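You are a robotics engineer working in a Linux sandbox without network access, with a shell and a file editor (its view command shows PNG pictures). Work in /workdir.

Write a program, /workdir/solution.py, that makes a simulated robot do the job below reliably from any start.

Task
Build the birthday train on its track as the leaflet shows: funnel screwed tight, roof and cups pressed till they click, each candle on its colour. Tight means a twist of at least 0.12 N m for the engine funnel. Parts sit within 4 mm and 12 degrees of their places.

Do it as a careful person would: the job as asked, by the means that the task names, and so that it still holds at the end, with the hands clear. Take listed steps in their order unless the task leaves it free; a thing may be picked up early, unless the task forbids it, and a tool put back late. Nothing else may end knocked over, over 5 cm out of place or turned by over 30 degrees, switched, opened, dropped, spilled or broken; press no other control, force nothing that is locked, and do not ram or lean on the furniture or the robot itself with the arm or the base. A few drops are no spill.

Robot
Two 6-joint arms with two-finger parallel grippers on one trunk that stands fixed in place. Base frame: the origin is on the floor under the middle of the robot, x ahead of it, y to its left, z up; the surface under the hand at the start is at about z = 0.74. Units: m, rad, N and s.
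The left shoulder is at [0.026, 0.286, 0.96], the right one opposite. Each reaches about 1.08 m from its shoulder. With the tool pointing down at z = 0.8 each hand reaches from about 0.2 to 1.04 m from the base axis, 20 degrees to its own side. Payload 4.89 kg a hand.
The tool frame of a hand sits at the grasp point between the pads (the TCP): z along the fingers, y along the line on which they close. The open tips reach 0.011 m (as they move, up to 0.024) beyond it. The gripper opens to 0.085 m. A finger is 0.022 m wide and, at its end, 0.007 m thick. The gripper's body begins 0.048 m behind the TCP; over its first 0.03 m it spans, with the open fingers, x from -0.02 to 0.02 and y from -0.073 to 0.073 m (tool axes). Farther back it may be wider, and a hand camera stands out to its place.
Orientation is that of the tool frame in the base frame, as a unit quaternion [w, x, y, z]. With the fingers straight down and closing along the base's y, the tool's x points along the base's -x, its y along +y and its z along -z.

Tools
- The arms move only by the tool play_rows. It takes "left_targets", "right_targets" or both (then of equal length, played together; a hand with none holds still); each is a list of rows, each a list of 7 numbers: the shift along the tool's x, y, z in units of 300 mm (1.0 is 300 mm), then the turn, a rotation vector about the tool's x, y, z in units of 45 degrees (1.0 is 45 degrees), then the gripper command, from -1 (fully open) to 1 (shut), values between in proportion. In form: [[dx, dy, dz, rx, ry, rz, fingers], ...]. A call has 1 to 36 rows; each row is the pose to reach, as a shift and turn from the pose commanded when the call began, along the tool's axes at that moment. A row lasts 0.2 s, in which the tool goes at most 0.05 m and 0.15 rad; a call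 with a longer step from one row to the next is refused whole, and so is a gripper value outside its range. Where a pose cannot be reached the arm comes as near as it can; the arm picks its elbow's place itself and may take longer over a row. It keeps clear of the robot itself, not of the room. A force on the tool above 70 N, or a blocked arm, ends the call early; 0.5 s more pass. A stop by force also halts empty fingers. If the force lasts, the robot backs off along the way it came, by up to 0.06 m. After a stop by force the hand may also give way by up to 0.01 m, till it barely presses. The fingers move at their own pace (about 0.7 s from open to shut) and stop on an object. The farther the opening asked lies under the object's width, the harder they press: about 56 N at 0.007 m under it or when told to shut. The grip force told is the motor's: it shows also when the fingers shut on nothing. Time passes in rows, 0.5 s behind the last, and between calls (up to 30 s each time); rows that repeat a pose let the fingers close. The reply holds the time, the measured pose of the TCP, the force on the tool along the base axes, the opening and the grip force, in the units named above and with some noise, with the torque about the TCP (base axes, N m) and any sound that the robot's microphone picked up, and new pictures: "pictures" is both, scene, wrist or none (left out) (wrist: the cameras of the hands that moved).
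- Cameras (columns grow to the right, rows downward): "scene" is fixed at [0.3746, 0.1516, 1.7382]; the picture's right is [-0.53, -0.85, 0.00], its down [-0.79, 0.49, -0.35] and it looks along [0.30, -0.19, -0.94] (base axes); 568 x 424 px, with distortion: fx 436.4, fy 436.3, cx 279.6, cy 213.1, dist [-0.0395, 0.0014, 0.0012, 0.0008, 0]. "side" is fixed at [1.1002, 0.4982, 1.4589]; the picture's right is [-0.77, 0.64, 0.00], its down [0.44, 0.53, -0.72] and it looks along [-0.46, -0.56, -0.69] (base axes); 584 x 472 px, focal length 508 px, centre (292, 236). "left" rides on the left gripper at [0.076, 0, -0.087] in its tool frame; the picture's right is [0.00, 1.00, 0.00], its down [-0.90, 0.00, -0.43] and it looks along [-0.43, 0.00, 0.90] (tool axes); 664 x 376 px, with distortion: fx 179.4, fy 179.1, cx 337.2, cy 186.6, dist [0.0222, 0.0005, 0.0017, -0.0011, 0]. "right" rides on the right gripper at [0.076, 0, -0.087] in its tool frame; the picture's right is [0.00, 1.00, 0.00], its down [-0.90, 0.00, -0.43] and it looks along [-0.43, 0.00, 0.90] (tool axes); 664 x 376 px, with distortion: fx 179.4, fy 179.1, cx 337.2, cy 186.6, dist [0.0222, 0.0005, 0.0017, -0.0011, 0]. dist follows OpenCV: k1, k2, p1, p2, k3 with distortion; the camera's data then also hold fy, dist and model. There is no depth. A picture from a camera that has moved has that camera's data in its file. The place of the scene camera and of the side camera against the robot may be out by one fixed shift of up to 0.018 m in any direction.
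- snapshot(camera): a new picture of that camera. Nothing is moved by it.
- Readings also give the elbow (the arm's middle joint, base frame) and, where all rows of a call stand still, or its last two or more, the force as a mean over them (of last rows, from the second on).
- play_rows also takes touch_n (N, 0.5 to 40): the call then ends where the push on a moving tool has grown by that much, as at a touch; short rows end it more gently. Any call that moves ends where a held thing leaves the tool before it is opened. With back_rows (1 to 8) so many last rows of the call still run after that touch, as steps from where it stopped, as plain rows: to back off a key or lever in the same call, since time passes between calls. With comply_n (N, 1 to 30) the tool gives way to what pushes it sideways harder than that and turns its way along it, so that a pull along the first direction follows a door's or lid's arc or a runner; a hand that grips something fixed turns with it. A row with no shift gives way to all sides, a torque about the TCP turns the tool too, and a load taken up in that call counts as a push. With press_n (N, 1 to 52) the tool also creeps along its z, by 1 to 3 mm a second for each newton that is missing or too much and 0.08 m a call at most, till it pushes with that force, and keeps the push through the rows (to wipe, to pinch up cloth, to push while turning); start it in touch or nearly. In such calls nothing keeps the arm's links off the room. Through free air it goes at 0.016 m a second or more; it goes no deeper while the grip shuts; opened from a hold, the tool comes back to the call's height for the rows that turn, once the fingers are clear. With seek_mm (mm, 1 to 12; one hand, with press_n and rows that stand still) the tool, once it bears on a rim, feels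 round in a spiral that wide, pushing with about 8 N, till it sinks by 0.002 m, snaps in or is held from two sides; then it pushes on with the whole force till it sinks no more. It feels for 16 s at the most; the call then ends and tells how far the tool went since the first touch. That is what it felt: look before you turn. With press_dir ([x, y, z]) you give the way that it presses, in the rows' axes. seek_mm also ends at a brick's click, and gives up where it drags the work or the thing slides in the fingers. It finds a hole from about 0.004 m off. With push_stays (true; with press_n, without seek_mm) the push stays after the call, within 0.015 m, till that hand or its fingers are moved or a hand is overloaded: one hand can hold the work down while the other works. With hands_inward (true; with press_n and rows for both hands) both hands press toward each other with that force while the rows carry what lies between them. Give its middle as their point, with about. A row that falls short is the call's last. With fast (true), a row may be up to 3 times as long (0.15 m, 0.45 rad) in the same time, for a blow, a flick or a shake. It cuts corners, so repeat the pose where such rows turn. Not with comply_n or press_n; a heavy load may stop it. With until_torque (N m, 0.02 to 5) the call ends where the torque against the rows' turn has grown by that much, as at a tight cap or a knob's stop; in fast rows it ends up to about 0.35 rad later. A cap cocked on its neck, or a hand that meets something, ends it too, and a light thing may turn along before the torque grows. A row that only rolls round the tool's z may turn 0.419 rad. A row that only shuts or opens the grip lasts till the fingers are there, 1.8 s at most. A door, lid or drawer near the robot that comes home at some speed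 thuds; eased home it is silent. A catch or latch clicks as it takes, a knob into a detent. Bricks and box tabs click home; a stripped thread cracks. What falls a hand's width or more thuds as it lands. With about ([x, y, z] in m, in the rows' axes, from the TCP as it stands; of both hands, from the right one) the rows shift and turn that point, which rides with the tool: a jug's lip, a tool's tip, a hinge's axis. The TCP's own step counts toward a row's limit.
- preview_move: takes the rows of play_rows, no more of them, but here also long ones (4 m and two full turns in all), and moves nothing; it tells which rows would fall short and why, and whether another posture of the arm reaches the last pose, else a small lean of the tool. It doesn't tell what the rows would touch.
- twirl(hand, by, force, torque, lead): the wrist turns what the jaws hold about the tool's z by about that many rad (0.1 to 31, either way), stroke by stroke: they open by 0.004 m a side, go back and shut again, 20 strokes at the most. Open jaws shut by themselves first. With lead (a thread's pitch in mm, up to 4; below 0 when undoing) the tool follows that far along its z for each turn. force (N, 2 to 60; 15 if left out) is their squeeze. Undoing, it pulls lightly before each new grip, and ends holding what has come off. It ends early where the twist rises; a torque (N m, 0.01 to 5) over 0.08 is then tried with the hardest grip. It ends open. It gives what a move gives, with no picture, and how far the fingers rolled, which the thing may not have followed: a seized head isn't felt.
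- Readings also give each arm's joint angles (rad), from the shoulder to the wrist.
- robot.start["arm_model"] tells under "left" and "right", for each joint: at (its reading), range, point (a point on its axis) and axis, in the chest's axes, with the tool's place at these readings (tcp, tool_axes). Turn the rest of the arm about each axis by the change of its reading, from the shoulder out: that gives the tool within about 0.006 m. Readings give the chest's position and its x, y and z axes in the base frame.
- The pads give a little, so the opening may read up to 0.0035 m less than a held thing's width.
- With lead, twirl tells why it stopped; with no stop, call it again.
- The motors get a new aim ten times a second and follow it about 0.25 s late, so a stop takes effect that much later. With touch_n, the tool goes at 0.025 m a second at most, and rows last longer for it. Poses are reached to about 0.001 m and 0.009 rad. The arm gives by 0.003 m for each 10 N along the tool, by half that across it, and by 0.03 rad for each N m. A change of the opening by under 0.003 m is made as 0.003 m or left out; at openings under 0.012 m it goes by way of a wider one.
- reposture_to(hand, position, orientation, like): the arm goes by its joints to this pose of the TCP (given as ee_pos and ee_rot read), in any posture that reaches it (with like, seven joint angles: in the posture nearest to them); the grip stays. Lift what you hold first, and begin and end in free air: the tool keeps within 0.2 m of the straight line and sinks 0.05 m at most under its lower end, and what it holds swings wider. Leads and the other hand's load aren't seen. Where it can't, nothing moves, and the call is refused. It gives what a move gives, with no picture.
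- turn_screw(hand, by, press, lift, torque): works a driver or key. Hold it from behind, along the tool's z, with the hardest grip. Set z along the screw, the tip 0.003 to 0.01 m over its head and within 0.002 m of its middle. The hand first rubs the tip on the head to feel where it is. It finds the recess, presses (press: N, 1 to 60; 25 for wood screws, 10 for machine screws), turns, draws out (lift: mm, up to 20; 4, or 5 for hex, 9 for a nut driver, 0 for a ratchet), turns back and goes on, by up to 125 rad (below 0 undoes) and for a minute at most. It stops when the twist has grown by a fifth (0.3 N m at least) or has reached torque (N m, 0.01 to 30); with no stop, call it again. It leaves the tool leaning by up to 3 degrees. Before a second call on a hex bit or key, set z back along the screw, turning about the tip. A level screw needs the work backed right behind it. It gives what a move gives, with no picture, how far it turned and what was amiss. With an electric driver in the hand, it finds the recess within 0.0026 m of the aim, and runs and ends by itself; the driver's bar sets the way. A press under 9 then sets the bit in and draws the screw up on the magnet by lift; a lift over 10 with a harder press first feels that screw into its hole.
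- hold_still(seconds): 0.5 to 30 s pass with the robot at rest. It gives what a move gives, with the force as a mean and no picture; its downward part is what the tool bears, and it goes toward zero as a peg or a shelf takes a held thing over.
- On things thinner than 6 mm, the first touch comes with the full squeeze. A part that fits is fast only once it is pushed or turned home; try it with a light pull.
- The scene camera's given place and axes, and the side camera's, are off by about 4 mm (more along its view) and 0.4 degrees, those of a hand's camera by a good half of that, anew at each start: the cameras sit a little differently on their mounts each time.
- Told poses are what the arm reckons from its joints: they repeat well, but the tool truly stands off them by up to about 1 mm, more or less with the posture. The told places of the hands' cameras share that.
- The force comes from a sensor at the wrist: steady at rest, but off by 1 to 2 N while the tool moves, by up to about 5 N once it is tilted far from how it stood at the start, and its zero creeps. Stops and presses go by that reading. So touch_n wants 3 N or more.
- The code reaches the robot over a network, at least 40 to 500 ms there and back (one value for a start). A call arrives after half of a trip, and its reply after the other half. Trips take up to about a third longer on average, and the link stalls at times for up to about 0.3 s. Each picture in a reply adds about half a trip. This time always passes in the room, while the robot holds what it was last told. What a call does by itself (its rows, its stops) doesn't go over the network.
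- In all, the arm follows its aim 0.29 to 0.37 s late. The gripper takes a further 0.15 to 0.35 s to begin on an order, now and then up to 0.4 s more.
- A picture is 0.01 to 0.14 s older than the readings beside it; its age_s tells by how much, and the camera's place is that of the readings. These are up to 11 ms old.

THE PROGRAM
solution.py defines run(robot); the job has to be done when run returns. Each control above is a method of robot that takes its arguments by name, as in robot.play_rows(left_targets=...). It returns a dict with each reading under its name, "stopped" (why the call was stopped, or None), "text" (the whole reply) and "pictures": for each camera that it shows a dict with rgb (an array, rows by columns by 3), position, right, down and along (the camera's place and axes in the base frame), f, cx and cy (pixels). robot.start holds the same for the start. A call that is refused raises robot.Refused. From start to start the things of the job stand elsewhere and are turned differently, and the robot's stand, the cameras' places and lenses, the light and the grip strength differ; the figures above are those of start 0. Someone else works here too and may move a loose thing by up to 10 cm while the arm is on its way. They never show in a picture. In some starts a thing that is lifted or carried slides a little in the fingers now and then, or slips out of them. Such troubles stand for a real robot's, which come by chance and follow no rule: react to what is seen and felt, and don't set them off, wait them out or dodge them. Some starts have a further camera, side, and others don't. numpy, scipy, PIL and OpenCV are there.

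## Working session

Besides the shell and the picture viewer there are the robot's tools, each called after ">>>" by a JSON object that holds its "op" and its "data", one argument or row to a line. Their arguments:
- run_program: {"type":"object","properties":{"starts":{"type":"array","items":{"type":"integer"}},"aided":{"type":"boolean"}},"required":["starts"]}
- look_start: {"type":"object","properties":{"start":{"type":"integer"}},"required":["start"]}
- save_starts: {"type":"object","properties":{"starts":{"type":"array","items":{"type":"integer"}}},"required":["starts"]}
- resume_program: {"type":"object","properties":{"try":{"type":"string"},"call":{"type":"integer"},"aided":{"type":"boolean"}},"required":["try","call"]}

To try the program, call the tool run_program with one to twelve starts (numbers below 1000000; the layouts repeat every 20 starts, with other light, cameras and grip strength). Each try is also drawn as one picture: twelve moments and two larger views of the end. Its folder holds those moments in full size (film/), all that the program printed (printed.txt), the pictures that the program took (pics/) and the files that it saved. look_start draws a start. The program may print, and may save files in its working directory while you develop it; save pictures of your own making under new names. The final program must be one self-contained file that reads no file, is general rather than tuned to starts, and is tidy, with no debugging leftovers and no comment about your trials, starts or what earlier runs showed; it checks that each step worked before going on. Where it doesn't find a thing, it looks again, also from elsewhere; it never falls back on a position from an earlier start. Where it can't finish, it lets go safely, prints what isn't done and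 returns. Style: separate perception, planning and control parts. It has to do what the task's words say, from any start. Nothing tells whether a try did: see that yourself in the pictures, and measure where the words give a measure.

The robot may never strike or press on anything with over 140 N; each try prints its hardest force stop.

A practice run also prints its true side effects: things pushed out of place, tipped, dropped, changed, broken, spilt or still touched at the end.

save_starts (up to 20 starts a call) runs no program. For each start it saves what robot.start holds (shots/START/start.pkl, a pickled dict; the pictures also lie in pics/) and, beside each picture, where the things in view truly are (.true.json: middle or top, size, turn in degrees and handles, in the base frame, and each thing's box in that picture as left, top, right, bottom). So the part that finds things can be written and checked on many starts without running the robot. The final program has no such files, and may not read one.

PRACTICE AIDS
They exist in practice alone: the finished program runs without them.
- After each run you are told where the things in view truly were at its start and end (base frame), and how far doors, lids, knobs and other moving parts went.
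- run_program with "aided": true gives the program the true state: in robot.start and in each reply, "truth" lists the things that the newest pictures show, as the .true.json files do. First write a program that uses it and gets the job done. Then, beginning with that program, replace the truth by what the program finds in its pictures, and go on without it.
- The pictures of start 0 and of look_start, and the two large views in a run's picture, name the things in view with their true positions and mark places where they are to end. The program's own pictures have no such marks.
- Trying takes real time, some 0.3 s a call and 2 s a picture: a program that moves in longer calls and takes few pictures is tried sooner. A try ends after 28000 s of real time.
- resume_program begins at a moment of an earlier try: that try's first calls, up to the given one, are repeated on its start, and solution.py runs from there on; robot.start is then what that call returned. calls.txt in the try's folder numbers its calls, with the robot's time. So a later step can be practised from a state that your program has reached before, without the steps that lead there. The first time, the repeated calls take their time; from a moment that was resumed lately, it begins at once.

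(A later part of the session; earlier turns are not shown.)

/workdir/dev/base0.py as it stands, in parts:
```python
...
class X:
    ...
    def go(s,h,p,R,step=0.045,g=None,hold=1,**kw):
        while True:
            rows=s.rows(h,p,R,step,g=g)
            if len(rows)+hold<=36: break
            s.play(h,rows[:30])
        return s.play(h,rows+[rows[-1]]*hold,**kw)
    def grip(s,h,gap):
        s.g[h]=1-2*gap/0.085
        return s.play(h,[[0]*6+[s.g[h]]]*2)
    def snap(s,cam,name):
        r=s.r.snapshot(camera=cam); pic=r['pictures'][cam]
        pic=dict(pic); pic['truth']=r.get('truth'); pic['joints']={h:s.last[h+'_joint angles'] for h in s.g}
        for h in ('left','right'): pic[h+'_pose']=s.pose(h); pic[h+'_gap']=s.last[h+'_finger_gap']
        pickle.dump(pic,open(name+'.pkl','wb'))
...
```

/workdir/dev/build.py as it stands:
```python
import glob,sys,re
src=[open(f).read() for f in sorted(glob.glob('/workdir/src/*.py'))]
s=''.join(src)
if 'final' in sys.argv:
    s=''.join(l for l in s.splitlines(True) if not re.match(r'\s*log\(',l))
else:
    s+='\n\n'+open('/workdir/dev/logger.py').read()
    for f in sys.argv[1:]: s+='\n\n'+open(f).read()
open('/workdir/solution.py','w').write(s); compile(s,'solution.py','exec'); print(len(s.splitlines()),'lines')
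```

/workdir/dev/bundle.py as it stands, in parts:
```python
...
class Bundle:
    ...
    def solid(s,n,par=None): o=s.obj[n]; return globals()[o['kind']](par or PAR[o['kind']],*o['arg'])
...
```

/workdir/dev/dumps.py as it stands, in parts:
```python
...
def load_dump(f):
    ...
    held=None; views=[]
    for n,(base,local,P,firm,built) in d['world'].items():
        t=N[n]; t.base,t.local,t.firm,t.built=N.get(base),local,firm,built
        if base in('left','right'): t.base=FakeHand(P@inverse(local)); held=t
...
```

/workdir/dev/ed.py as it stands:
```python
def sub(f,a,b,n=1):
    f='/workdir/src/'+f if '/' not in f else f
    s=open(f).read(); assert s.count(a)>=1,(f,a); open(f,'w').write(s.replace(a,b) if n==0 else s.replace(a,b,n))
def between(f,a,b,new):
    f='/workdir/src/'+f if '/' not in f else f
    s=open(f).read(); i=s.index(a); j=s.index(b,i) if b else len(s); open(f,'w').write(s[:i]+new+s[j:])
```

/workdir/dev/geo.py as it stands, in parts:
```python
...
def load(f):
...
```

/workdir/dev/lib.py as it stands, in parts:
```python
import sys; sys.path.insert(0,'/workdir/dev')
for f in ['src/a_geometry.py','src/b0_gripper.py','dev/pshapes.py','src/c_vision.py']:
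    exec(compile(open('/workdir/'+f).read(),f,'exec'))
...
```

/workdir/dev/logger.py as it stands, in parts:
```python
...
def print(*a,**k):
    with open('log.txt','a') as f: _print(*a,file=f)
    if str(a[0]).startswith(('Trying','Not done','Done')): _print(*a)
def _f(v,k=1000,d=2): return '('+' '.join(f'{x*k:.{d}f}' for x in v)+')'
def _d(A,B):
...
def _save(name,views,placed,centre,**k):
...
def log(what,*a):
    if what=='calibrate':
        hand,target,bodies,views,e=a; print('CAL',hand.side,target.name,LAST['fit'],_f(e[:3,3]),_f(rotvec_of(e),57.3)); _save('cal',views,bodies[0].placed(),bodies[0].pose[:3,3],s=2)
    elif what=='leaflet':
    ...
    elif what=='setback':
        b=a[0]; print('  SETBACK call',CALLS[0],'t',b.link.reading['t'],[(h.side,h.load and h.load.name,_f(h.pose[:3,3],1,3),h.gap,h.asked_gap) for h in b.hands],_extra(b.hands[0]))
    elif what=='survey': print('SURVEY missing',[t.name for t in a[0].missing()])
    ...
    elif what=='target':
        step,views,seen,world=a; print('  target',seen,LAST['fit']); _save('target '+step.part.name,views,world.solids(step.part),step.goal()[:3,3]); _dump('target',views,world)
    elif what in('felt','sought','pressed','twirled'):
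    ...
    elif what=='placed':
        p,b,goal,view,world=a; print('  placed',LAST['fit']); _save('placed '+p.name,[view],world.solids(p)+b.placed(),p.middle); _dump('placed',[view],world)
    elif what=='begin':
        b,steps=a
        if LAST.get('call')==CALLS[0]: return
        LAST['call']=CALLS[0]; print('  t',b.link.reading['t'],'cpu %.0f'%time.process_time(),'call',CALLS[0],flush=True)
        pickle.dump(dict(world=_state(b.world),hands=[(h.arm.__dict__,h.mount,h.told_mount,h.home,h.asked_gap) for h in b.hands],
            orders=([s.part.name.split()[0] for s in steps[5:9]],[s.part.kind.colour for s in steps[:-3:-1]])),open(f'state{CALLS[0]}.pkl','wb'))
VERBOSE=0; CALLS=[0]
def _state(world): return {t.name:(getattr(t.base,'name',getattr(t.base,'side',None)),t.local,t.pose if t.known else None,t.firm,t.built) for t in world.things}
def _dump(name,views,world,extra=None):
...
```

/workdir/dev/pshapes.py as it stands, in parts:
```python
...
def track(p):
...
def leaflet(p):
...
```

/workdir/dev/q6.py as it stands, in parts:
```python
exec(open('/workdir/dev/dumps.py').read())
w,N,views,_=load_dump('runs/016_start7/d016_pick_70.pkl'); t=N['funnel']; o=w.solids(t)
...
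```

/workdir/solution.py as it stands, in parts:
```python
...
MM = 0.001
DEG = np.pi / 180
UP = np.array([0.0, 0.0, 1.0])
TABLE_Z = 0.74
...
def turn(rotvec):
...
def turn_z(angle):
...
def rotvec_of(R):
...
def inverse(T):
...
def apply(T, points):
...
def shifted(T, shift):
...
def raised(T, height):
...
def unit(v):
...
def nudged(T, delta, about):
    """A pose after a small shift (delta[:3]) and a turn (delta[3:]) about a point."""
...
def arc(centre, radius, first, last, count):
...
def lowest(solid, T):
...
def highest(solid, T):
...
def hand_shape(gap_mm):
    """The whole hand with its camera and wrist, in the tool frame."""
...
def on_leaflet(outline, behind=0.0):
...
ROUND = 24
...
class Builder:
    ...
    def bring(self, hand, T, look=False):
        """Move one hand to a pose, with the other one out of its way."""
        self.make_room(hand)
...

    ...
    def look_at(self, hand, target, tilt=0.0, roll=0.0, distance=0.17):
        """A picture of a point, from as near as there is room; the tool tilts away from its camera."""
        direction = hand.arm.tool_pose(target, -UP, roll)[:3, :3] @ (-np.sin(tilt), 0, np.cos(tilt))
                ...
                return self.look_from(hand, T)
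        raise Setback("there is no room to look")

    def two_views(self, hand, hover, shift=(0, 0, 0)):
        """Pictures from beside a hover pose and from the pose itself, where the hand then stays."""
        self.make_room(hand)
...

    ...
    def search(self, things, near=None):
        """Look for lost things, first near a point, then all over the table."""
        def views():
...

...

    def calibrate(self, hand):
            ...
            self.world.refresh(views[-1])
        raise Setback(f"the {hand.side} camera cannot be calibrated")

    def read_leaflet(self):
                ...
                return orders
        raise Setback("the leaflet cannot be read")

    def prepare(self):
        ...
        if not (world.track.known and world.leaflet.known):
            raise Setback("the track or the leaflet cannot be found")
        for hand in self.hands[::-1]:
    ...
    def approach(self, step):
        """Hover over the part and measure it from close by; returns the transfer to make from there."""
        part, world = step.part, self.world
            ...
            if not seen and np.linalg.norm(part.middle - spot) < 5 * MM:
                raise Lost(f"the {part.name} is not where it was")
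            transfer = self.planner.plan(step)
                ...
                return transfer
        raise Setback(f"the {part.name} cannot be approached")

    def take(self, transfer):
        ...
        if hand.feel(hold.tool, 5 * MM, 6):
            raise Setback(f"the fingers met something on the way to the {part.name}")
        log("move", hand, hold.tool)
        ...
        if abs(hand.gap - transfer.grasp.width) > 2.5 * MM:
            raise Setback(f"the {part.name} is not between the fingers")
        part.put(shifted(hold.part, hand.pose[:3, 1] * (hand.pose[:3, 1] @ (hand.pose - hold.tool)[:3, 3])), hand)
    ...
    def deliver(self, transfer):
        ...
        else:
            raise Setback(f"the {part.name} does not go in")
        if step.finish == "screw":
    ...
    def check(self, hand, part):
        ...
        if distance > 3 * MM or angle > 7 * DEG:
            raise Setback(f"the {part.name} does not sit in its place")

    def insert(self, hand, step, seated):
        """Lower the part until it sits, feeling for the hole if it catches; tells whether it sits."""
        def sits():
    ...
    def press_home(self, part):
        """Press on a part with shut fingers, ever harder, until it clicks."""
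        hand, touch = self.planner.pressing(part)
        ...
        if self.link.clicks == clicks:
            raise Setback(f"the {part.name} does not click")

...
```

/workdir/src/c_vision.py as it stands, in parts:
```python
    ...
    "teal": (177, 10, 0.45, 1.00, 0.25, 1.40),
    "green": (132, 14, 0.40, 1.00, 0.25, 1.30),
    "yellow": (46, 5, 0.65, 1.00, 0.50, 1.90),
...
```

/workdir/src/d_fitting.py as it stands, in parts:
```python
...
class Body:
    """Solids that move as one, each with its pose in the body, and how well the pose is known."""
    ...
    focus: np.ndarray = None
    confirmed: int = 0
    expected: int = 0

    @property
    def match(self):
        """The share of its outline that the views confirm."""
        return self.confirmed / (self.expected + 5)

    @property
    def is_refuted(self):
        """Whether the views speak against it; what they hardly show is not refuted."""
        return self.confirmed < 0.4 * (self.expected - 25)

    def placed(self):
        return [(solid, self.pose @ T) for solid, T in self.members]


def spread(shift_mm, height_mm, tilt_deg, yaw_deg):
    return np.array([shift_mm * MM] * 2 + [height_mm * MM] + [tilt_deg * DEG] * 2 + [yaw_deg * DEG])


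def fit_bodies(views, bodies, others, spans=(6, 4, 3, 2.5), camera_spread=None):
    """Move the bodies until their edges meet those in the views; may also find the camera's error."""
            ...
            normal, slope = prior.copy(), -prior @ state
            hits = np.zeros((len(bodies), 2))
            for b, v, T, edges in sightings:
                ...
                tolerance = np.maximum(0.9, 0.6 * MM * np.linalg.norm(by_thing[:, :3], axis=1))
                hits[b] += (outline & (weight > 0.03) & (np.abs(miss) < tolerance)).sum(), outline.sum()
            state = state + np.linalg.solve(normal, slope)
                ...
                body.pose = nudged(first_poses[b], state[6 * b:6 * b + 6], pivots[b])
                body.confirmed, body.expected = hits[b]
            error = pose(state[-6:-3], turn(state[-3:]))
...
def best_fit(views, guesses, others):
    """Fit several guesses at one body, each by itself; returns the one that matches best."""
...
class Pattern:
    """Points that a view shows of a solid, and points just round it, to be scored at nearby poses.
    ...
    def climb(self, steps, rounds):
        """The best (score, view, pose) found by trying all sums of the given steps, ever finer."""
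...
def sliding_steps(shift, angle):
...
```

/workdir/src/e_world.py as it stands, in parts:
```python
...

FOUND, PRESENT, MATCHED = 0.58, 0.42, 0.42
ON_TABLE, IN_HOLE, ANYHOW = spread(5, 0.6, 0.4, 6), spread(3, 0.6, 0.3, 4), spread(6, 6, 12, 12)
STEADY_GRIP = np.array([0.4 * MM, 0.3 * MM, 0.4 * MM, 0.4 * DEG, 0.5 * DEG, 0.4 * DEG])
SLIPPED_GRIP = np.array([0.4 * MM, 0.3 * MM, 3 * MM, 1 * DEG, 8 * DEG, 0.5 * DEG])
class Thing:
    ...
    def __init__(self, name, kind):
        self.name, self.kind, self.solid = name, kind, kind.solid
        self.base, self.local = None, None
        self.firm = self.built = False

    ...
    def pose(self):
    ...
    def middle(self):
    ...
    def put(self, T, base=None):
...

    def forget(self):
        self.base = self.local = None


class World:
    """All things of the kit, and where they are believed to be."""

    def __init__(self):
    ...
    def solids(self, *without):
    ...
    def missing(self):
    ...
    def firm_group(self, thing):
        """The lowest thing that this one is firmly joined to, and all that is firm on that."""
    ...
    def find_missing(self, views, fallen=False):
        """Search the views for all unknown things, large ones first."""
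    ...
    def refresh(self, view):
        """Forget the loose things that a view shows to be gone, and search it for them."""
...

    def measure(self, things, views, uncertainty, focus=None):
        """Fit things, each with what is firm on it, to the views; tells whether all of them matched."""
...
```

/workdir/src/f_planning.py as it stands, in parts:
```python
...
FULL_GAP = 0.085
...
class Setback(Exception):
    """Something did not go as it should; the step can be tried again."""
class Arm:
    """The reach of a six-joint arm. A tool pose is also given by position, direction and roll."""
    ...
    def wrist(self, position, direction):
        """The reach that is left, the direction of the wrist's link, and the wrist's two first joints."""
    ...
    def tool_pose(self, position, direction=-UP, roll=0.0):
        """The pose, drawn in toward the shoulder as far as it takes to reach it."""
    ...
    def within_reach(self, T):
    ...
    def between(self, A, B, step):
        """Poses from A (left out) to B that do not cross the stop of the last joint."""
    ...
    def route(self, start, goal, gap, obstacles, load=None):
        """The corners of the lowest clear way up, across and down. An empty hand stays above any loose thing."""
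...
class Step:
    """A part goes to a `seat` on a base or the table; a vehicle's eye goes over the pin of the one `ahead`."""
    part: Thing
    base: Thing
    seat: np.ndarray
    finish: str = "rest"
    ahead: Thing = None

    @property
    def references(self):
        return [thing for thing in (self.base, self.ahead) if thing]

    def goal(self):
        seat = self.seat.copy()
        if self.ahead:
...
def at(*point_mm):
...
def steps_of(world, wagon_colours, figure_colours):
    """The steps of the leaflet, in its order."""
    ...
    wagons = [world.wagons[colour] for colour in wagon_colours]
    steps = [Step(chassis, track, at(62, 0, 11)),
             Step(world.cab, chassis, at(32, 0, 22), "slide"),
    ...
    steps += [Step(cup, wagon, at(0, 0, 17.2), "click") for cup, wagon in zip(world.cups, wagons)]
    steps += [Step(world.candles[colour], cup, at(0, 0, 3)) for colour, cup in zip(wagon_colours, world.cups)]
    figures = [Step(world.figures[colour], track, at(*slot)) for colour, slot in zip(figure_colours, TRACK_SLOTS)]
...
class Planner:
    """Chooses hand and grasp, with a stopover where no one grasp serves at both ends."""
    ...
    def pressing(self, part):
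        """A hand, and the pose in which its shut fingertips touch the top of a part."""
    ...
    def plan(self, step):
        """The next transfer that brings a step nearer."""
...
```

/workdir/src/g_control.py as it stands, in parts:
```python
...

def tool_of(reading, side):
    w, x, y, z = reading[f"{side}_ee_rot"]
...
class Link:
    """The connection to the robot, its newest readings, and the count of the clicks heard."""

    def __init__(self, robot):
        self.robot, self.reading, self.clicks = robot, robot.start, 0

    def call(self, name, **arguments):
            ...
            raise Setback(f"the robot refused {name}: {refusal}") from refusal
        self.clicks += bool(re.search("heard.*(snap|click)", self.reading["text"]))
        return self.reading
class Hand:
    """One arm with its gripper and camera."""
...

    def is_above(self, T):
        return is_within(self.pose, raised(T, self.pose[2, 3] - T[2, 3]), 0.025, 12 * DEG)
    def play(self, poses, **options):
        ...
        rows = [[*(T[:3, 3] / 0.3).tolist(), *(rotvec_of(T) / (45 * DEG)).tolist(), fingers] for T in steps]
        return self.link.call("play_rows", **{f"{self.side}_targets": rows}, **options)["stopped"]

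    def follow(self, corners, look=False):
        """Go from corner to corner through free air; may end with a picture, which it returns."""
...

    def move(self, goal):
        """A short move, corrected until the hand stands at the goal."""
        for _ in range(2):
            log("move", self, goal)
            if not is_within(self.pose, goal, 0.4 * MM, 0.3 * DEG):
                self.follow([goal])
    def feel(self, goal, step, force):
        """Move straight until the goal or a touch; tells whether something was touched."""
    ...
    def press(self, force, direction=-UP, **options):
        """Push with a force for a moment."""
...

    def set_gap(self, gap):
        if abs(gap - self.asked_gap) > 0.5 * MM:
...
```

```bash
cd /workdir; mkdir -p old/v16; cp src/*.py old/v16/; cat > src/h_job.py <<'E'


# =============================================================================
# Control: both hands
# =============================================================================

class Crew:
    """The two hands, moved so that they keep clear of the things and of each other."""

    def __init__(self, link, world):
        self.world = world
        self.hands = [Hand(link, side) for side in ("left", "right")]

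    def obstacles(self, hand):
        return self.world.solids(hand.load) + [(h.shape, h.pose) for h in self.hands if h is not hand]

    def is_clear(self, hand, T, margin=15 * MM):
        return hand.arm.is_clear(T, hand.spread, self.obstacles(hand), margin, hand.load, margin)

    def nearest_hand(self, point):
        return max(self.hands, key=lambda hand: hand.arm.wrist(point, -UP)[0])

    def go(self, hand, goal, look=False):
        return hand.follow(hand.arm.route(hand.pose, goal, hand.spread, self.obstacles(hand), hand.load), look)

    def park(self, *but):
        for hand in self.hands:
            if hand not in but and not is_within(hand.pose, hand.home, 0.02, 0.3):
                self.go(hand, hand.home)

    def bring(self, hand, T, look=False):
        """Move one hand to a pose, with the other one out of its way."""
        self.park(hand)
        return self.go(hand, T, look)

    def look_at(self, target, hand=None, tilt=0.0, roll=0.0, distance=0.17):
        """A picture of a point, from as near as there is room; the tool tilts away from its camera."""
        hand = hand or self.nearest_hand(target)
        self.park(hand)
        if not hand.load:
            hand.asked_gap = FULL_GAP
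        direction = hand.arm.tool_pose(target, -UP, roll)[:3, :3] @ (-np.sin(tilt), 0, np.cos(tilt))
        for extra, back in sorted(itertools.product(np.arange(0, 0.3, 0.02), np.arange(0, 0.2, 0.04)), key=sum):
            T = hand.facing(target - (back, 0, 0), direction, roll, distance + extra)
            if self.is_clear(hand, T, 30 * MM):
                return self.go(hand, T, look=True)
        raise Setback("there is no room to look")

    def look_from_high(self, hand, x, y, tilt=0.0, roll=0.0):
        hand.asked_gap = FULL_GAP
        T = hand.arm.tool_pose((x, y, TABLE_Z + 0.31), turn([0, -tilt * DEG, 0]) @ -UP, roll)
        return self.bring(hand, T, look=True)

    def two_views(self, hand, hover, variant=0, shift=(0, 0, 0)):
        """Pictures from beside a hover pose and from the pose itself, where the hand then stays."""
        self.park(hand)
        offsets = np.roll([(-50, 45, 0), (-50, -45, 0), (-70, 0, 0), (0, 60, 0), (0, -60, 0), (50, 0, 0)], -variant, 0)
        asides = (raised(shifted(hover, hover[:3, :3] @ offset * (MM, MM, 0) + shift), height)
                  for height in (0.015, 0.04, 0.07, 0.1) for offset in offsets)
        aside = itertools.islice((T for T in asides if self.is_clear(hand, T)), 1)
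        return [self.go(hand, T, look=True) for T in [*aside, hover]]


# =============================================================================
# Control: looking round
# =============================================================================

SURVEY = {"left": [(0.5, 0.22, 0), (0.82, 0.3, 0), (0.72, -0.05, 20)], "right": [(0.5, -0.27, 0), (0.82, -0.35, 0)]}
CALIBRATION = (0, -2.3, 0.17), (30 * DEG, -1.1, 0.15), (0, 0, 0.26), (30 * DEG, 1.1, 0.15), (0, 2.3, 0.17)


class Scout:
    """Takes the pictures from which the world is learnt."""

    def __init__(self, crew, world):
        self.crew, self.world = crew, world

    def survey(self):
        """Find all things, and calibrate the cameras."""
        crew, world = self.crew, self.world
        views = {hand: [crew.look_from_high(hand, *place) for place in SURVEY[hand.side]] for hand in crew.hands}
        world.find_missing(sum(views.values(), []))
        log("survey", world)
        if world.missing():
            self.search(world.missing())
        if not (world.track.known and world.leaflet.known):
            raise Setback("the track or the leaflet cannot be found")
        for hand in crew.hands[::-1]:
            error = self.calibrate(hand)
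            for view in views[hand]:
                view.camera = view.camera @ error
        for thing in world.things:
            if thing.known and thing is not world.leaflet:
                world.measure([thing], sum(views.values(), []), ROUGHLY)

    def calibrate(self, hand):
        """Correct how the camera sits on the hand, from pictures all round a vehicle; returns the correction."""
        vehicles = [t for t in [self.world.chassis, *self.world.wagons.values()] if t.known]
        vehicles.sort(key=lambda t: np.linalg.norm(t.middle[:2] - (0.55, 0.3 * hand.arm.base[1])))
        for vehicle in vehicles:
            views = [self.crew.look_at(vehicle.middle, hand, *way) for way in CALIBRATION]
            error = self.world.camera_error(vehicle, views)
            log("calibrate", hand, vehicle, views, error)
            if error is not None:
                hand.mount = hand.mount @ error
                return error
            self.world.refresh(views[-1])
        raise Setback(f"the {hand.side} camera cannot be calibrated")

    def read_leaflet(self):
        target = apply(self.world.leaflet.pose, on_leaflet([(260, 50)])[0] * MM)
        for distance in (0.22, 0.17, 0.27):
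            view = self.crew.look_at(target, tilt=35 * DEG, distance=distance)
            orders = self.world.read_leaflet(view)
            log("leaflet", view, orders, self.world)
            if orders:
                return orders
        raise Setback("the leaflet cannot be read")

    def search(self, things, near=None):
        """Look for lost things, first near a point, then all over the table."""
        crew = self.crew
        nearby = (crew.look_at(near, roll=roll, distance=0.27) for roll in (0, 2.2, -2.2) if near is not None)
        all_over = (crew.look_from_high(crew.nearest_hand(np.array([x, y, 1.0])), x, y, 0, roll)
                    for roll in (0, 2.4) for x in (0.48, 0.68, 0.86) for y in (0.38, 0.12, -0.15, -0.42))
        for view in itertools.chain(nearby, all_over):
            self.world.refresh(view)
            self.world.find_missing([view], fallen=True)
            log("search", self.world, things, view)
            if all(thing.known for thing in things):
                return

    def look_at_seat(self, step):
        """Look whether a part is at its seat, and how it sits there."""
        part = step.part
        part.put(step.goal(), step.base)
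        views = [self.crew.look_at(part.middle, roll=roll) for roll in (-0.8, 0.8)]
        step.seated = self.world.sits(part, views) and (part.firm or step.finish != "screw")
        if not step.seated and not self.world.measure_loose(part, views):
            part.forget()

    def find_again(self, step):
        """Look for the part of a step that went wrong, first where it was last."""
        part = step.part
        part.forget()
        step.seated = False
        near = part.last_seen
        if near is not None and np.linalg.norm((near - step.goal()[:3, 3])[:2]) < 0.04:
            self.look_at_seat(step)
        if not part.known:
            self.search([part], near if near is None else near * (1, 1, 0) + TABLE_Z * UP)
        if not part.known:
            raise Setback(f"the {part.name} is not to be seen")

    def inspect(self, steps):
        """Look along the finished train; returns the steps whose parts are not in their places."""
        world = self.world
        spots = apply(world.track.pose, np.array([(x, 20, 50) for x in (60, 220, 370)]) * MM)
        views = [self.crew.look_at(spot, distance=0.2) for spot in spots]
        log("inspect", world, steps, views)
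        doubtful = [step for step in steps if not step.part.firm and not world.sits(step.part, views, step.goal)]
        for step in doubtful:
            self.look_at_seat(step)
        return [step for step in doubtful if not step.seated]


# =============================================================================
# Control: the job
# =============================================================================

ATTEMPTS = 6
FUNNEL_TWIST, FUNNEL_PITCH, FUNNEL_LEAST_TURN = 0.2, 1.0, 10.0


def persist(action, remedy):
    """Do something; after a setback, apply the remedy and try again."""
    for attempt in range(ATTEMPTS):
        try:
            if attempt:
                remedy()
            return action()
        except Setback as setback:
            print(f"Setback: {setback}")
            log("setback")
    raise Setback("too many setbacks")


class Builder:
    """Carries out the steps of the leaflet."""

    def __init__(self, robot):
        self.link, self.world = Link(robot), World()
        self.crew = Crew(self.link, self.world)
        self.scout = Scout(self.crew, self.world)
        self.planner = Planner(self.world, self.crew.hands)
        self.steps, self.taken_from = [], None

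    def build(self):
        self.steps = persist(self.prepare, self.let_go)
        self.work_through()
        for step in persist(lambda: self.scout.inspect(self.steps), self.let_go):
            step.done = False
        self.work_through()

    def prepare(self):
        self.scout.survey()
        return steps_of(self.world, *self.scout.read_leaflet())

    def work_through(self):
        for step in self.steps:
            log("begin", self)
            if not step.done:
                persist(functools.partial(self.carry_out, step), functools.partial(self.recover, step))

    def carry_out(self, step):
        part = step.part
        if not part.known:
            self.scout.find_again(step)
        for _ in range(4):
            if not step.seated:
                transfer = self.approach(step)
                self.take(transfer)
                self.deliver(transfer)
        if not step.seated:
            raise Setback(f"the {part.name} gets no nearer to its place")
        if step.finish == "click" and not self.link.clicked:
            self.press_home(part)
        part.firm, step.done = step.finish != "rest", True

    def recover(self, step):
        self.let_go()
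        if not (step.seated and step.part.firm):
            self.scout.find_again(step)

    def let_go(self):
        """Lift the hands clear, and put back what they still hold."""
        for hand in self.crew.hands:
            if hand.load and hand.is_gripping:
                hand.rise()
                T = self.taken_from @ inverse(hand.load.local)
                self.crew.bring(hand, raised(T, 0.035))
                hand.feel(raised(T, -8 * MM), 2.5 * MM, 4)
            if hand.load:
                hand.load.put(hand.load.pose)
                hand.load = None
            if hand.pose[2, 3] < CLEAR_Z:
                hand.set_gap(min(max(hand.gap + 8 * MM, hand.asked_gap), FULL_GAP))
                hand.rise()

    def withdraw(self):
        persist(self.let_go, lambda: None)
        persist(self.crew.park, self.let_go)

    def approach(self, step):
        """Hover over the part and measure it from close by; returns the transfer to make from there."""
        part, world = step.part, self.world
        transfer = self.planner.plan(step)
        for variant in range(4):
            hand, spot = transfer.hand, part.middle
            hand.asked_gap = transfer.pick.opening
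            views = self.crew.two_views(hand, hand.over(part, transfer.pick.tool), variant)
            world.refresh(views[-1])
            seen = world.measure_loose(part, views)
            log("pick", part, views, seen, world)
            if not seen and np.linalg.norm(part.middle - spot) < 5 * MM:
                raise Setback(f"the {part.name} is not where it was")
            transfer = self.planner.plan(step)
            if seen and transfer.hand is hand and hand.is_above(transfer.pick.tool):
                return transfer
        raise Setback(f"the {part.name} cannot be approached")

    def take(self, transfer):
        hand, hold, part = transfer.hand, transfer.pick, transfer.step.part
        hand.asked_gap = hold.opening
        hand.follow([hand.arm.within_reach(raised(hand.over(part, hold.tool), -12 * MM))])
        if hand.feel(hold.tool, 5 * MM, 6):
            raise Setback(f"the fingers met something on the way to the {part.name}")
        hand.set_gap(max(transfer.grasp.width - 9 * MM, 0))
        log("grip", hand, transfer)
        if abs(hand.gap - transfer.grasp.width) > 2.5 * MM:
            raise Setback(f"the {part.name} is not between the fingers")
        across = hand.pose[:3, 1]
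        part.put(shifted(hold.part, across * (across @ (hand.pose - hold.tool)[:3, 3])), hand)
        hand.load, self.taken_from = part, hold.part
        hand.follow([raised(hand.pose, hold.lift)])
        self.link.clicked = False

    def deliver(self, transfer):
        """Put the held part in its place, let go, and check that it sits."""
        step, hand = transfer.step, transfer.hand
        part, turned = step.part, inverse(step.goal()) @ transfer.place.part

        def seated():
            return step.goal() @ turned @ inverse(part.local)

        for attempt in range(3):
            if self.aim(transfer, raised(seated(), transfer.place.lift), attempt):
                hand.move(raised(seated(), transfer.place.lift - 9 * MM))
                if self.insert(hand, step, seated(), 3 + 2 * attempt) and (step.finish != "screw" or self.screw(hand)):
                    break
                hand.follow([raised(seated(), transfer.place.lift)])
            else:
                self.world.refresh(self.crew.look_at(step.goal()[:3, 3], hand, distance=0.27))
        else:
            raise Setback(f"the {part.name} does not go in")
        hand.load = None
        part.put(step.goal() @ turned, step.base)
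        part.firm = step.finish == "screw" or (step.finish == "click" and self.link.clicked)
        hand.set_gap(transfer.place.opening)
        view = hand.follow([hand.over(part, hand.pose)], look=True)
        step.seated = part.firm or self.world.sits(part, [view])
        if not step.seated:
            raise Setback(f"the {part.name} does not sit in its place")

    def aim(self, transfer, hover, variant):
        """Hover over the seat, and measure it and the part in the fingers; tells whether the seat was seen."""
        step, hand, world = transfer.step, transfer.hand, self.world
        if step.base:
            views = self.crew.two_views(hand, hover, variant, -0.05 * step.goal()[:3, 0] * bool(step.ahead))
        else:
            views = [self.crew.bring(hand, hover, look=True)]
        if not world.measure_held(step.part, views[-1], apply(hand.pose, transfer.grasp.pivot)):
            raise Setback(f"the {step.part.name} does not sit well in the fingers")
        seen = not step.base or world.measure(step.references, views, ON_TABLE, step.goal()[:3, 3])
        log("target", step, views, seen, world)
        return seen

    def insert(self, hand, step, seated, seek_mm):
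        """Lower the part until it sits, feeling for the hole if it catches; tells whether it sits."""
        def height():
            return hand.pose[2, 3] - seated[2, 3]

        remedies = [{}, {"seek_mm": seek_mm}] if step.base and not step.part.kind.coupling else []
        while height() > step.play:
            before = height()
            hand.feel(raised(seated, -step.play), 2.5 * MM, 5)
            log("felt", hand, seated)
            if height() > max(step.play, before - 1.5 * MM):
                if not remedies:
                    return False
                hand.press(8, **remedies.pop(0))
                log("sought", hand, seated)
        hand.feel(raised(seated, -step.play), 2.5 * MM, 4) if hand.force[2] < -99 else None
        return True

    def press_home(self, part):
        """Press on a part with shut fingers, ever harder, until it clicks."""
        hand, touch = self.planner.pressing(part)
        hand.set_gap(0)
        self.crew.bring(hand, raised(touch, 8 * MM))
        hand.move(raised(touch, 8 * MM))
        hand.feel(raised(touch, -3 * MM), 2.5 * MM, 4)
        log("felt", hand, touch)
        direction = -UP
        for force in (12, 20, 28, 36, 44, 52):
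            if not self.link.clicked:
                hand.press(force, direction)
                log("pressed", hand, touch)
                direction = direction + 0.5 * hand.force * (1, 1, 0) / force
        hand.follow([raised(touch, 15 * MM)])
        if not self.link.clicked:
            raise Setback(f"the {part.name} does not click")

    def screw(self, hand):
        """Screw the held part on; tells whether it came tight. If it jams early or never grips, it is undone."""
        total = 0.0
        for _ in range(3):
            rolled, tight = hand.twirl(28, FUNNEL_PITCH, FUNNEL_TWIST)
            log("twirled", hand, hand.pose)
            total += rolled
            if tight:
                break
        if tight and total > FUNNEL_LEAST_TURN:
            return True
        hand.twirl(-25, -FUNNEL_PITCH, 2 * FUNNEL_TWIST)
        hand.set_gap(hand.load.kind.grips[0].width * MM - 9 * MM)
        return False


def run(robot):
    builder = Builder(robot)
    for stage in (builder.build, builder.withdraw):
        try:
            stage()
        except Setback as setback:
            print(f"Giving up: {setback}")
    undone = [step.part.name for step in builder.steps if not step.done] if builder.steps else ["the whole train"]
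    print(f"Not done: {', '.join(undone)}" if undone else "Done: the train is built")
E
cat > /tmp/e.py <<'E'
exec(open('/workdir/dev/ed.py').read())
sub('h_job.py','''        hand.feel(raised(seated, -step.play), 2.5 * MM, 4) if hand.force[2] < -99 else None
''','')
# control
sub('g_control.py','and the count of the clicks heard."""','and whether a click was heard."""')
sub('g_control.py','self.robot, self.reading, self.clicks = robot, robot.start, 0','self.robot, self.reading, self.clicked = robot, robot.start, False')
sub('g_control.py','self.clicks += bool(','self.clicked |= bool(')
sub('g_control.py','def tool_of(','CLEAR_Z = TABLE_Z + 0.14\n\n\ndef tool_of(')
between('g_control.py','    @property\n    def shape','    def is_above','''    @property
    def spread(self):
        """The widest that the fingers are or are about to be."""
        return max(self.gap, self.asked_gap)

    @property
    def shape(self):
        return hand_shape(round(self.spread / MM))

    @property
    def is_gripping(self):
        return self.gap > self.asked_gap + 2 * MM

    def over(self, part, tool):
        """The tool pose over `tool` at which the fingertips are clear of a part."""
        return self.arm.within_reach(raised(tool, highest(part.solid, part.pose) + 0.02 - lowest(self.shape, tool)))

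''')
sub('g_control.py','''        return self.link.call("play_rows", **{f"{self.side}_targets": rows}, **options)["stopped"]
''','''        stopped = self.link.call("play_rows", **{f"{self.side}_targets": rows}, **options)["stopped"]
        if self.load and not self.is_gripping:
            raise Setback(f"the {self.load.name} slipped out of the fingers")
        return stopped
''')
sub('g_control.py','''    def move(self, goal):''','''    def rise(self):
        self.follow([self.arm.within_reach(raised(self.pose, max(CLEAR_Z + 5 * MM - self.pose[2, 3], 0)))])

    def move(self, goal):''')
sub('g_control.py','''            log("move", self, goal)\n''','')
sub('g_control.py','''    def set_gap(self, gap):''','''    def twirl(self, angle, lead, torque):
        """Turn a part on its thread; tells how far the fingers rolled, and whether the torque was reached."""
        text = self.link.call("twirl", hand=self.side, by=angle, force=20, torque=torque, lead=lead)["text"]
        self.asked_gap = self.gap
        rolled = re.search(r"fingers rolled: (-?[\\d.]+)", text)
        return float(rolled[1]) if rolled else 0.0, "torque asked" in text

    def set_gap(self, gap):''')
# planning
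sub('f_planning.py','''    """A part goes to a `seat` on a base or the table; a vehicle's eye goes over the pin of the one `ahead`."""
    part: Thing
    base: Thing
    seat: np.ndarray
    finish: str = "rest"
    ahead: Thing = None
''','''    """A part goes to a `seat` on a base or the table; a vehicle's eye goes over the pin of the one `ahead`.

    A part that stops less than `play` above its seat has not caught on a rim.
    """
    part: Thing
    base: Thing
    seat: np.ndarray
    play: float = 7 * MM
    finish: str = "rest"
    ahead: Thing = None
    seated: bool = False
    done: bool = False
''')
between('f_planning.py','    steps = [Step(chassis','    steps += [Step(world.candles','''    steps = [Step(chassis, track, at(62, 0, 11), 2 * MM),
             Step(world.cab, chassis, at(32, 0, 22), 5 * MM, "slide"),
             Step(world.boiler, chassis, at(-22, 0, 22), 5 * MM, "slide"),
             Step(world.funnel, chassis, at(-22, 0, 52.3), 4.5 * MM, "screw"),
             Step(world.roof, chassis, at(32, 0, 62), 3.5 * MM, "click")]
    steps += [Step(wagon, track, at(164 + 80 * k, 0, 11), 2 * MM, ahead=ahead)
              for k, (wagon, ahead) in enumerate(zip(wagons, [chassis] + wagons))]
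    steps += [Step(cup, wagon, at(0, 0, 17.2), 4 * MM, "click") for cup, wagon in zip(world.cups, wagons)]
''')
# fitting
between('d_fitting.py','    confirmed: int = 0','    def placed','''    confirmed: np.ndarray = None
    expected: np.ndarray = None

    @property
    def match(self):
        """The share of its outline that the views confirm."""
        return self.confirmed.sum() / (self.expected.sum() + 5)

    @property
    def is_refuted(self):
        """Whether any view speaks against it; what a view hardly shows is not refuted."""
        return (self.confirmed < 0.33 * (self.expected - 25)).any()

''')
sub('d_fitting.py','hits = np.zeros((len(bodies), 2))','hits = np.zeros((len(bodies), len(views), 2))')
sub('d_fitting.py','hits[b] += (outline','hits[b, v] += (outline')
sub('d_fitting.py','body.confirmed, body.expected = hits[b]','body.confirmed, body.expected = hits[b].T')
sub('c_vision.py','"green": (132, 14, 0.40,','"green": (132, 14, 0.33,')
# world
sub('e_world.py','FOUND, PRESENT, MATCHED = 0.58, 0.42, 0.42','FOUND, PRESENT = 0.58, 0.42\nMATCHED, WELL_MATCHED = 0.42, 0.62')
sub('e_world.py','STEADY_GRIP =','ROUGHLY, IN_SEAT = spread(8, 0.6, 0.1, 6), spread(2, 1.5, 3, 5)\nCAMERA_SPREAD = np.repeat([2.5 * MM, 0.3 * DEG], 3)\nSTEADY_GRIP =')
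sub('e_world.py','''        self.base, self.local = None, None
        self.firm = self.built = False''','''        self.base = self.local = self.last_seen = None
        self.firm = False''')
sub('e_world.py','''    def forget(self):
        self.base = self.local = None''','''    def forget(self):
        if self.known:
            self.last_seen = self.middle
        self.base = self.local = None

    def body(self, T, uncertainty, *frame):
        return Body([(self.solid, np.eye(4))], T, uncertainty, *frame)''')
between('e_world.py','    def measure(self',None,'''    def camera_error(self, thing, views):
        """The error of the camera that took views from all round a thing, or None if the thing is not seen."""
        body = thing.body(thing.pose, ROUGHLY)
        error = fit_bodies(views, [body], self.solids(thing), (12, 8, 5, 3, 2.5), CAMERA_SPREAD)
        if body.match < MATCHED:
            return None
        thing.put(body.pose)
        return error

    def measure(self, things, views, uncertainty, focus=None):
        """Fit things, each with what is firm on it, to the views; tells whether the first one matched."""
        groups = [self.firm_group(thing) for thing in things]
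        bodies = [Body([(t.solid, inverse(g[0].pose) @ t.pose) for t in g], g[0].pose, uncertainty,
                       focus=focus if g[0] is self.track else None) for g in groups]
        fit_bodies(views, bodies, self.solids(*itertools.chain(*groups)))
        if bodies[0].match < MATCHED:
            return False
        for group, body in zip(groups, bodies):
            if body.match > 0.33:
                group[0].put(body.pose, group[0].base)
        return True

    def measure_loose(self, thing, views):
        """Measure a thing that is only roughly known; it may lean, or face the other way."""
        if thing.base in self.racks:
            self.measure_loose(thing.base, views)
        others, upright = self.solids(thing), IN_HOLE if thing.base else ON_TABLE
        steps = sliding_steps(2 * MM, 3 * DEG) if thing.base else sliding_steps(4 * MM, 6 * DEG)
        facings = [thing.pose] + [thing.pose @ pose(rotation=turn_z(np.pi))] * (thing.kind.turns == 1)
        likely = [thing.pose] + [Pattern(views[-1], thing.solid, T, others).climb(steps, 8)[2] for T in facings]
        around = [shifted(likely[1], (x, y, 0)) for x, y in arc((0, 0), 5 * MM, 0, 300, 6)]
        body = best_fit(views, [thing.body(T, upright) for T in likely], others)
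        if body.match < WELL_MATCHED:
            body = best_fit(views, [thing.body(T, upright) for T in [body.pose] + around], others)
        if body.match < WELL_MATCHED:
            leaning = best_fit(views, [thing.body(T, ANYHOW) for T in [body.pose] + likely], others)
            body = leaning if leaning.match > body.match + 0.1 else body
        seen = body.match > MATCHED and not body.is_refuted
        if seen:
            thing.put(body.pose, thing.base)
        return seen

    def measure_held(self, part, view, pivot):
        """Measure how a part sits between the pads; it may have slid down, or swung about their `pivot`."""
        hand, others = part.base, self.solids(part)
        view.blockers = view.blockers[:1]
        y = hand.pose[:3, 1]
        z = unit(UP - y * y[2])
        axes, arm = np.column_stack([np.cross(y, z), y, z]), part.middle - pivot
        steps = np.array([[*(2 * MM * z), 0, 0, 0], [*np.cross(4 * DEG * y, arm), *(4 * DEG * y)]])
        steady = best_fit([view], [part.body(part.pose, STEADY_GRIP, axes, pivot)], others)
        guesses = [part.pose, Pattern(view, part.solid, part.pose, others).climb(steps, 12)[2]]
        if steady.match < WELL_MATCHED:
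            guesses += [nudged(part.pose, np.r_[-slide * MM * z, swing * DEG * y], pivot)
                        for slide, swing in ((4, 0), (8, 0), (0, 8), (0, -8))]
        slipped = best_fit([view], [part.body(T, SLIPPED_GRIP, axes, pivot) for T in guesses], others)
        body = slipped if slipped.match > max(steady.match + 0.1, MATCHED) else steady
        log("inhand", hand, part, [steady, slipped], body, view, self)
        if not body.is_refuted:
            part.put(body.pose, hand)
        view.blockers.append((part.solid, part.pose))
        return not body.is_refuted

    def sits(self, part, views):
        """Whether the views show a part where it is believed to sit on its base, which is measured anew."""
        if part.base:
            self.measure([part.base], views, IN_HOLE, part.middle)
        group = self.firm_group(part)
        body = Body([(t.solid, inverse(part.pose) @ t.pose) for t in group], part.pose, IN_SEAT)
        fit_bodies(views, [body], self.solids(*group), (9, 6, 4, 2.5))
        log("placed", part, body, views, self)
        distance = np.linalg.norm(apply(body.pose, part.solid.centre) - part.middle)
        angle = np.linalg.norm(rotvec_of(inverse(part.pose) @ body.pose) * (1, 1, part.kind.turns != ROUND))
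        return not body.is_refuted and distance < 3.5 * MM and angle < 8 * DEG
''')
sub('h_job.py','world.sits(step.part, views, step.goal)','world.sits(step.part, views)')
# logger
L='/workdir/dev/logger.py'
sub(L,"('Trying','Not done','Done')","('Setback','Not done','Done','Giving')")
sub(L,"hand,target,bodies,views,e=a; print('CAL',hand.side,target.name,LAST['fit'],_f(e[:3,3]),_f(rotvec_of(e),57.3)); _save('cal',views,bodies[0].placed(),bodies[0].pose[:3,3],s=2)","hand,target,views,e=a; print('CAL',hand.side,target.name,LAST['fit'],e is not None and _f(e[:3,3])+_f(rotvec_of(e),57.3))")
sub(L,"b=a[0]; print('  SETBACK call'","b=LAST['b']; b.hands=b.crew.hands; print('  SETBACK call'")
sub(L,"p,b,goal,view,world=a; print('  placed',LAST['fit']); _save('placed '+p.name,[view],world.solids(p)+b.placed(),p.middle); _dump('placed',[view],world)","""p,b,views,world=a; c=pose(p.solid.centre); print('  placed' if len(views)<3 else '  final',p.name,'m%.2f'%b.match,'REFUTED'*int(b.is_refuted),_d(inverse(world.track.pose)@b.pose@c,inverse(world.track.pose)@p.pose@c),_f((inverse(world.track.pose)@b.pose)[:2,3],d=1) if p.kind.coupling else '')
        if len(views)<3: _save('placed '+p.name,views,world.solids(p)+b.placed(),p.middle); _dump('placed',views,world)
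    elif what=='inspect':
        _dump('inspect',a[2],a[0]); _save('inspect',a[2],a[0].solids(),apply(a[0].track.pose,(.22,0,0)),half=180,s=1)""")
sub(L,"        b,steps=a\n","        b=a[0]; steps=b.steps; b.hands=b.crew.hands\n")
sub(L,"            orders=(","            done=[s.done for s in steps],orders=(")
sub(L,"t.firm,t.built)","t.firm,None)")
sub(L,"step,views,seen,world=a; print('  target',seen,LAST['fit'])","step,views,seen,world=a; print('  target',seen,LAST['fit'])")
open(L,'a').write('''_bi=Builder.__init__
def _bi2(s,robot): _bi(s,robot); LAST['b']=s
Builder.__init__=_bi2
''')
open('/workdir/dev/resume.py','w').write('''def _bi3(b,robot):
    st=pickle.load(open(STATE,'rb')); CALLS[0]=int(STATE.split('state')[-1][:-4]); LAST['b']=b
    b.link,b.world=Link(robot),World(); b.crew=Crew.__new__(Crew); b.crew.world=b.world; b.crew.hands=[]
    for side,(arm,mount,told,home,gap) in zip(('left','right'),st['hands']):
        h=Hand.__new__(Hand); h.link,h.side,h.mount,h.told_mount,h.home,h.asked_gap,h.load=b.link,side,mount,told,home,gap,None
        h.arm=Arm.__new__(Arm); h.arm.__dict__.update(arm); b.crew.hands.append(h)
    b.scout=Scout(b.crew,b.world); b.planner=Planner(b.world,b.crew.hands); N={t.name:t for t in b.world.things}; built={}
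    for n,(base,local,_,firm,bt) in st['world'].items():
        t=N[n]; t.base,t.local,t.firm=N.get(base),local,firm; built[n]=bt
    steps=steps_of(b.world,*st['orders'])
    for s,d in zip(steps,st.get('done') or [built[s.part.name] for s in steps]): s.done=s.seated=bool(d)
    b.steps,b.taken_from=[],None; b.prepare=lambda:steps
Builder.__init__=_bi3
''')
sub('/workdir/dev/dumps.py','t.base,t.local,t.firm,t.built=N.get(base),local,firm,built','t.base,t.local,t.firm=N.get(base),local,firm')
sub('/workdir/dev/stat.py',"re.search(r'm([\\d.]+)',l)","re.search(r' m([\\d.]+)',l)")
E
python /tmp/e.py; python dev/build.py; python -m pyflakes solution.py 2>/dev/null | head
```

```text
2068 lines
```

```bash
cd /workdir; cat > /tmp/e.py <<'E'
exec(open('/workdir/dev/ed.py').read())
between('h_job.py','        while height() > step.play:','    def press_home','''        while True:
            before = height()
            hand.feel(raised(seated, -step.play), 2.5 * MM, 5)
            log("felt", hand, seated)
            stuck = height() > before - 1.5 * MM
            if height() < step.play or (stuck and not remedies):
                return height() < step.play
            if stuck:
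                hand.press(8, **remedies.pop(0))
                log("sought", hand, seated)

''')
sub('h_job.py','(part.firm or step.finish != "screw")','step.finish != "screw"')
sub('h_job.py','''        part.firm = step.finish == "screw" or (step.finish == "click" and self.link.clicked)
''','''        step.seated = part.firm = step.finish == "screw" or (step.finish == "click" and self.link.clicked)
''')
sub('h_job.py','if not (step.seated and step.part.firm):','if not step.part.firm:')
sub('h_job.py','''        doubtful = [step for step in steps if not step.part.firm and not world.sits(step.part, views)]
''','''        loose = [step for step in steps if not step.part.firm]
        for step in loose:
            step.part.put(step.base.pose @ step.seat, step.base)
        doubtful = [step for step in loose if not world.sits(step.part, views)]
''')
sub('h_job.py','''        part, world = step.part, self.world
        transfer = self.planner.plan(step)
''','''        part, world = step.part, self.world
        if any(thing.base is part for thing in world.things):
            raise Setback(f"the {part.name} cannot be moved with parts on it")
        transfer = self.planner.plan(step)
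''')
E
python /tmp/e.py; python dev/build.py
```

```text
2073 lines
```

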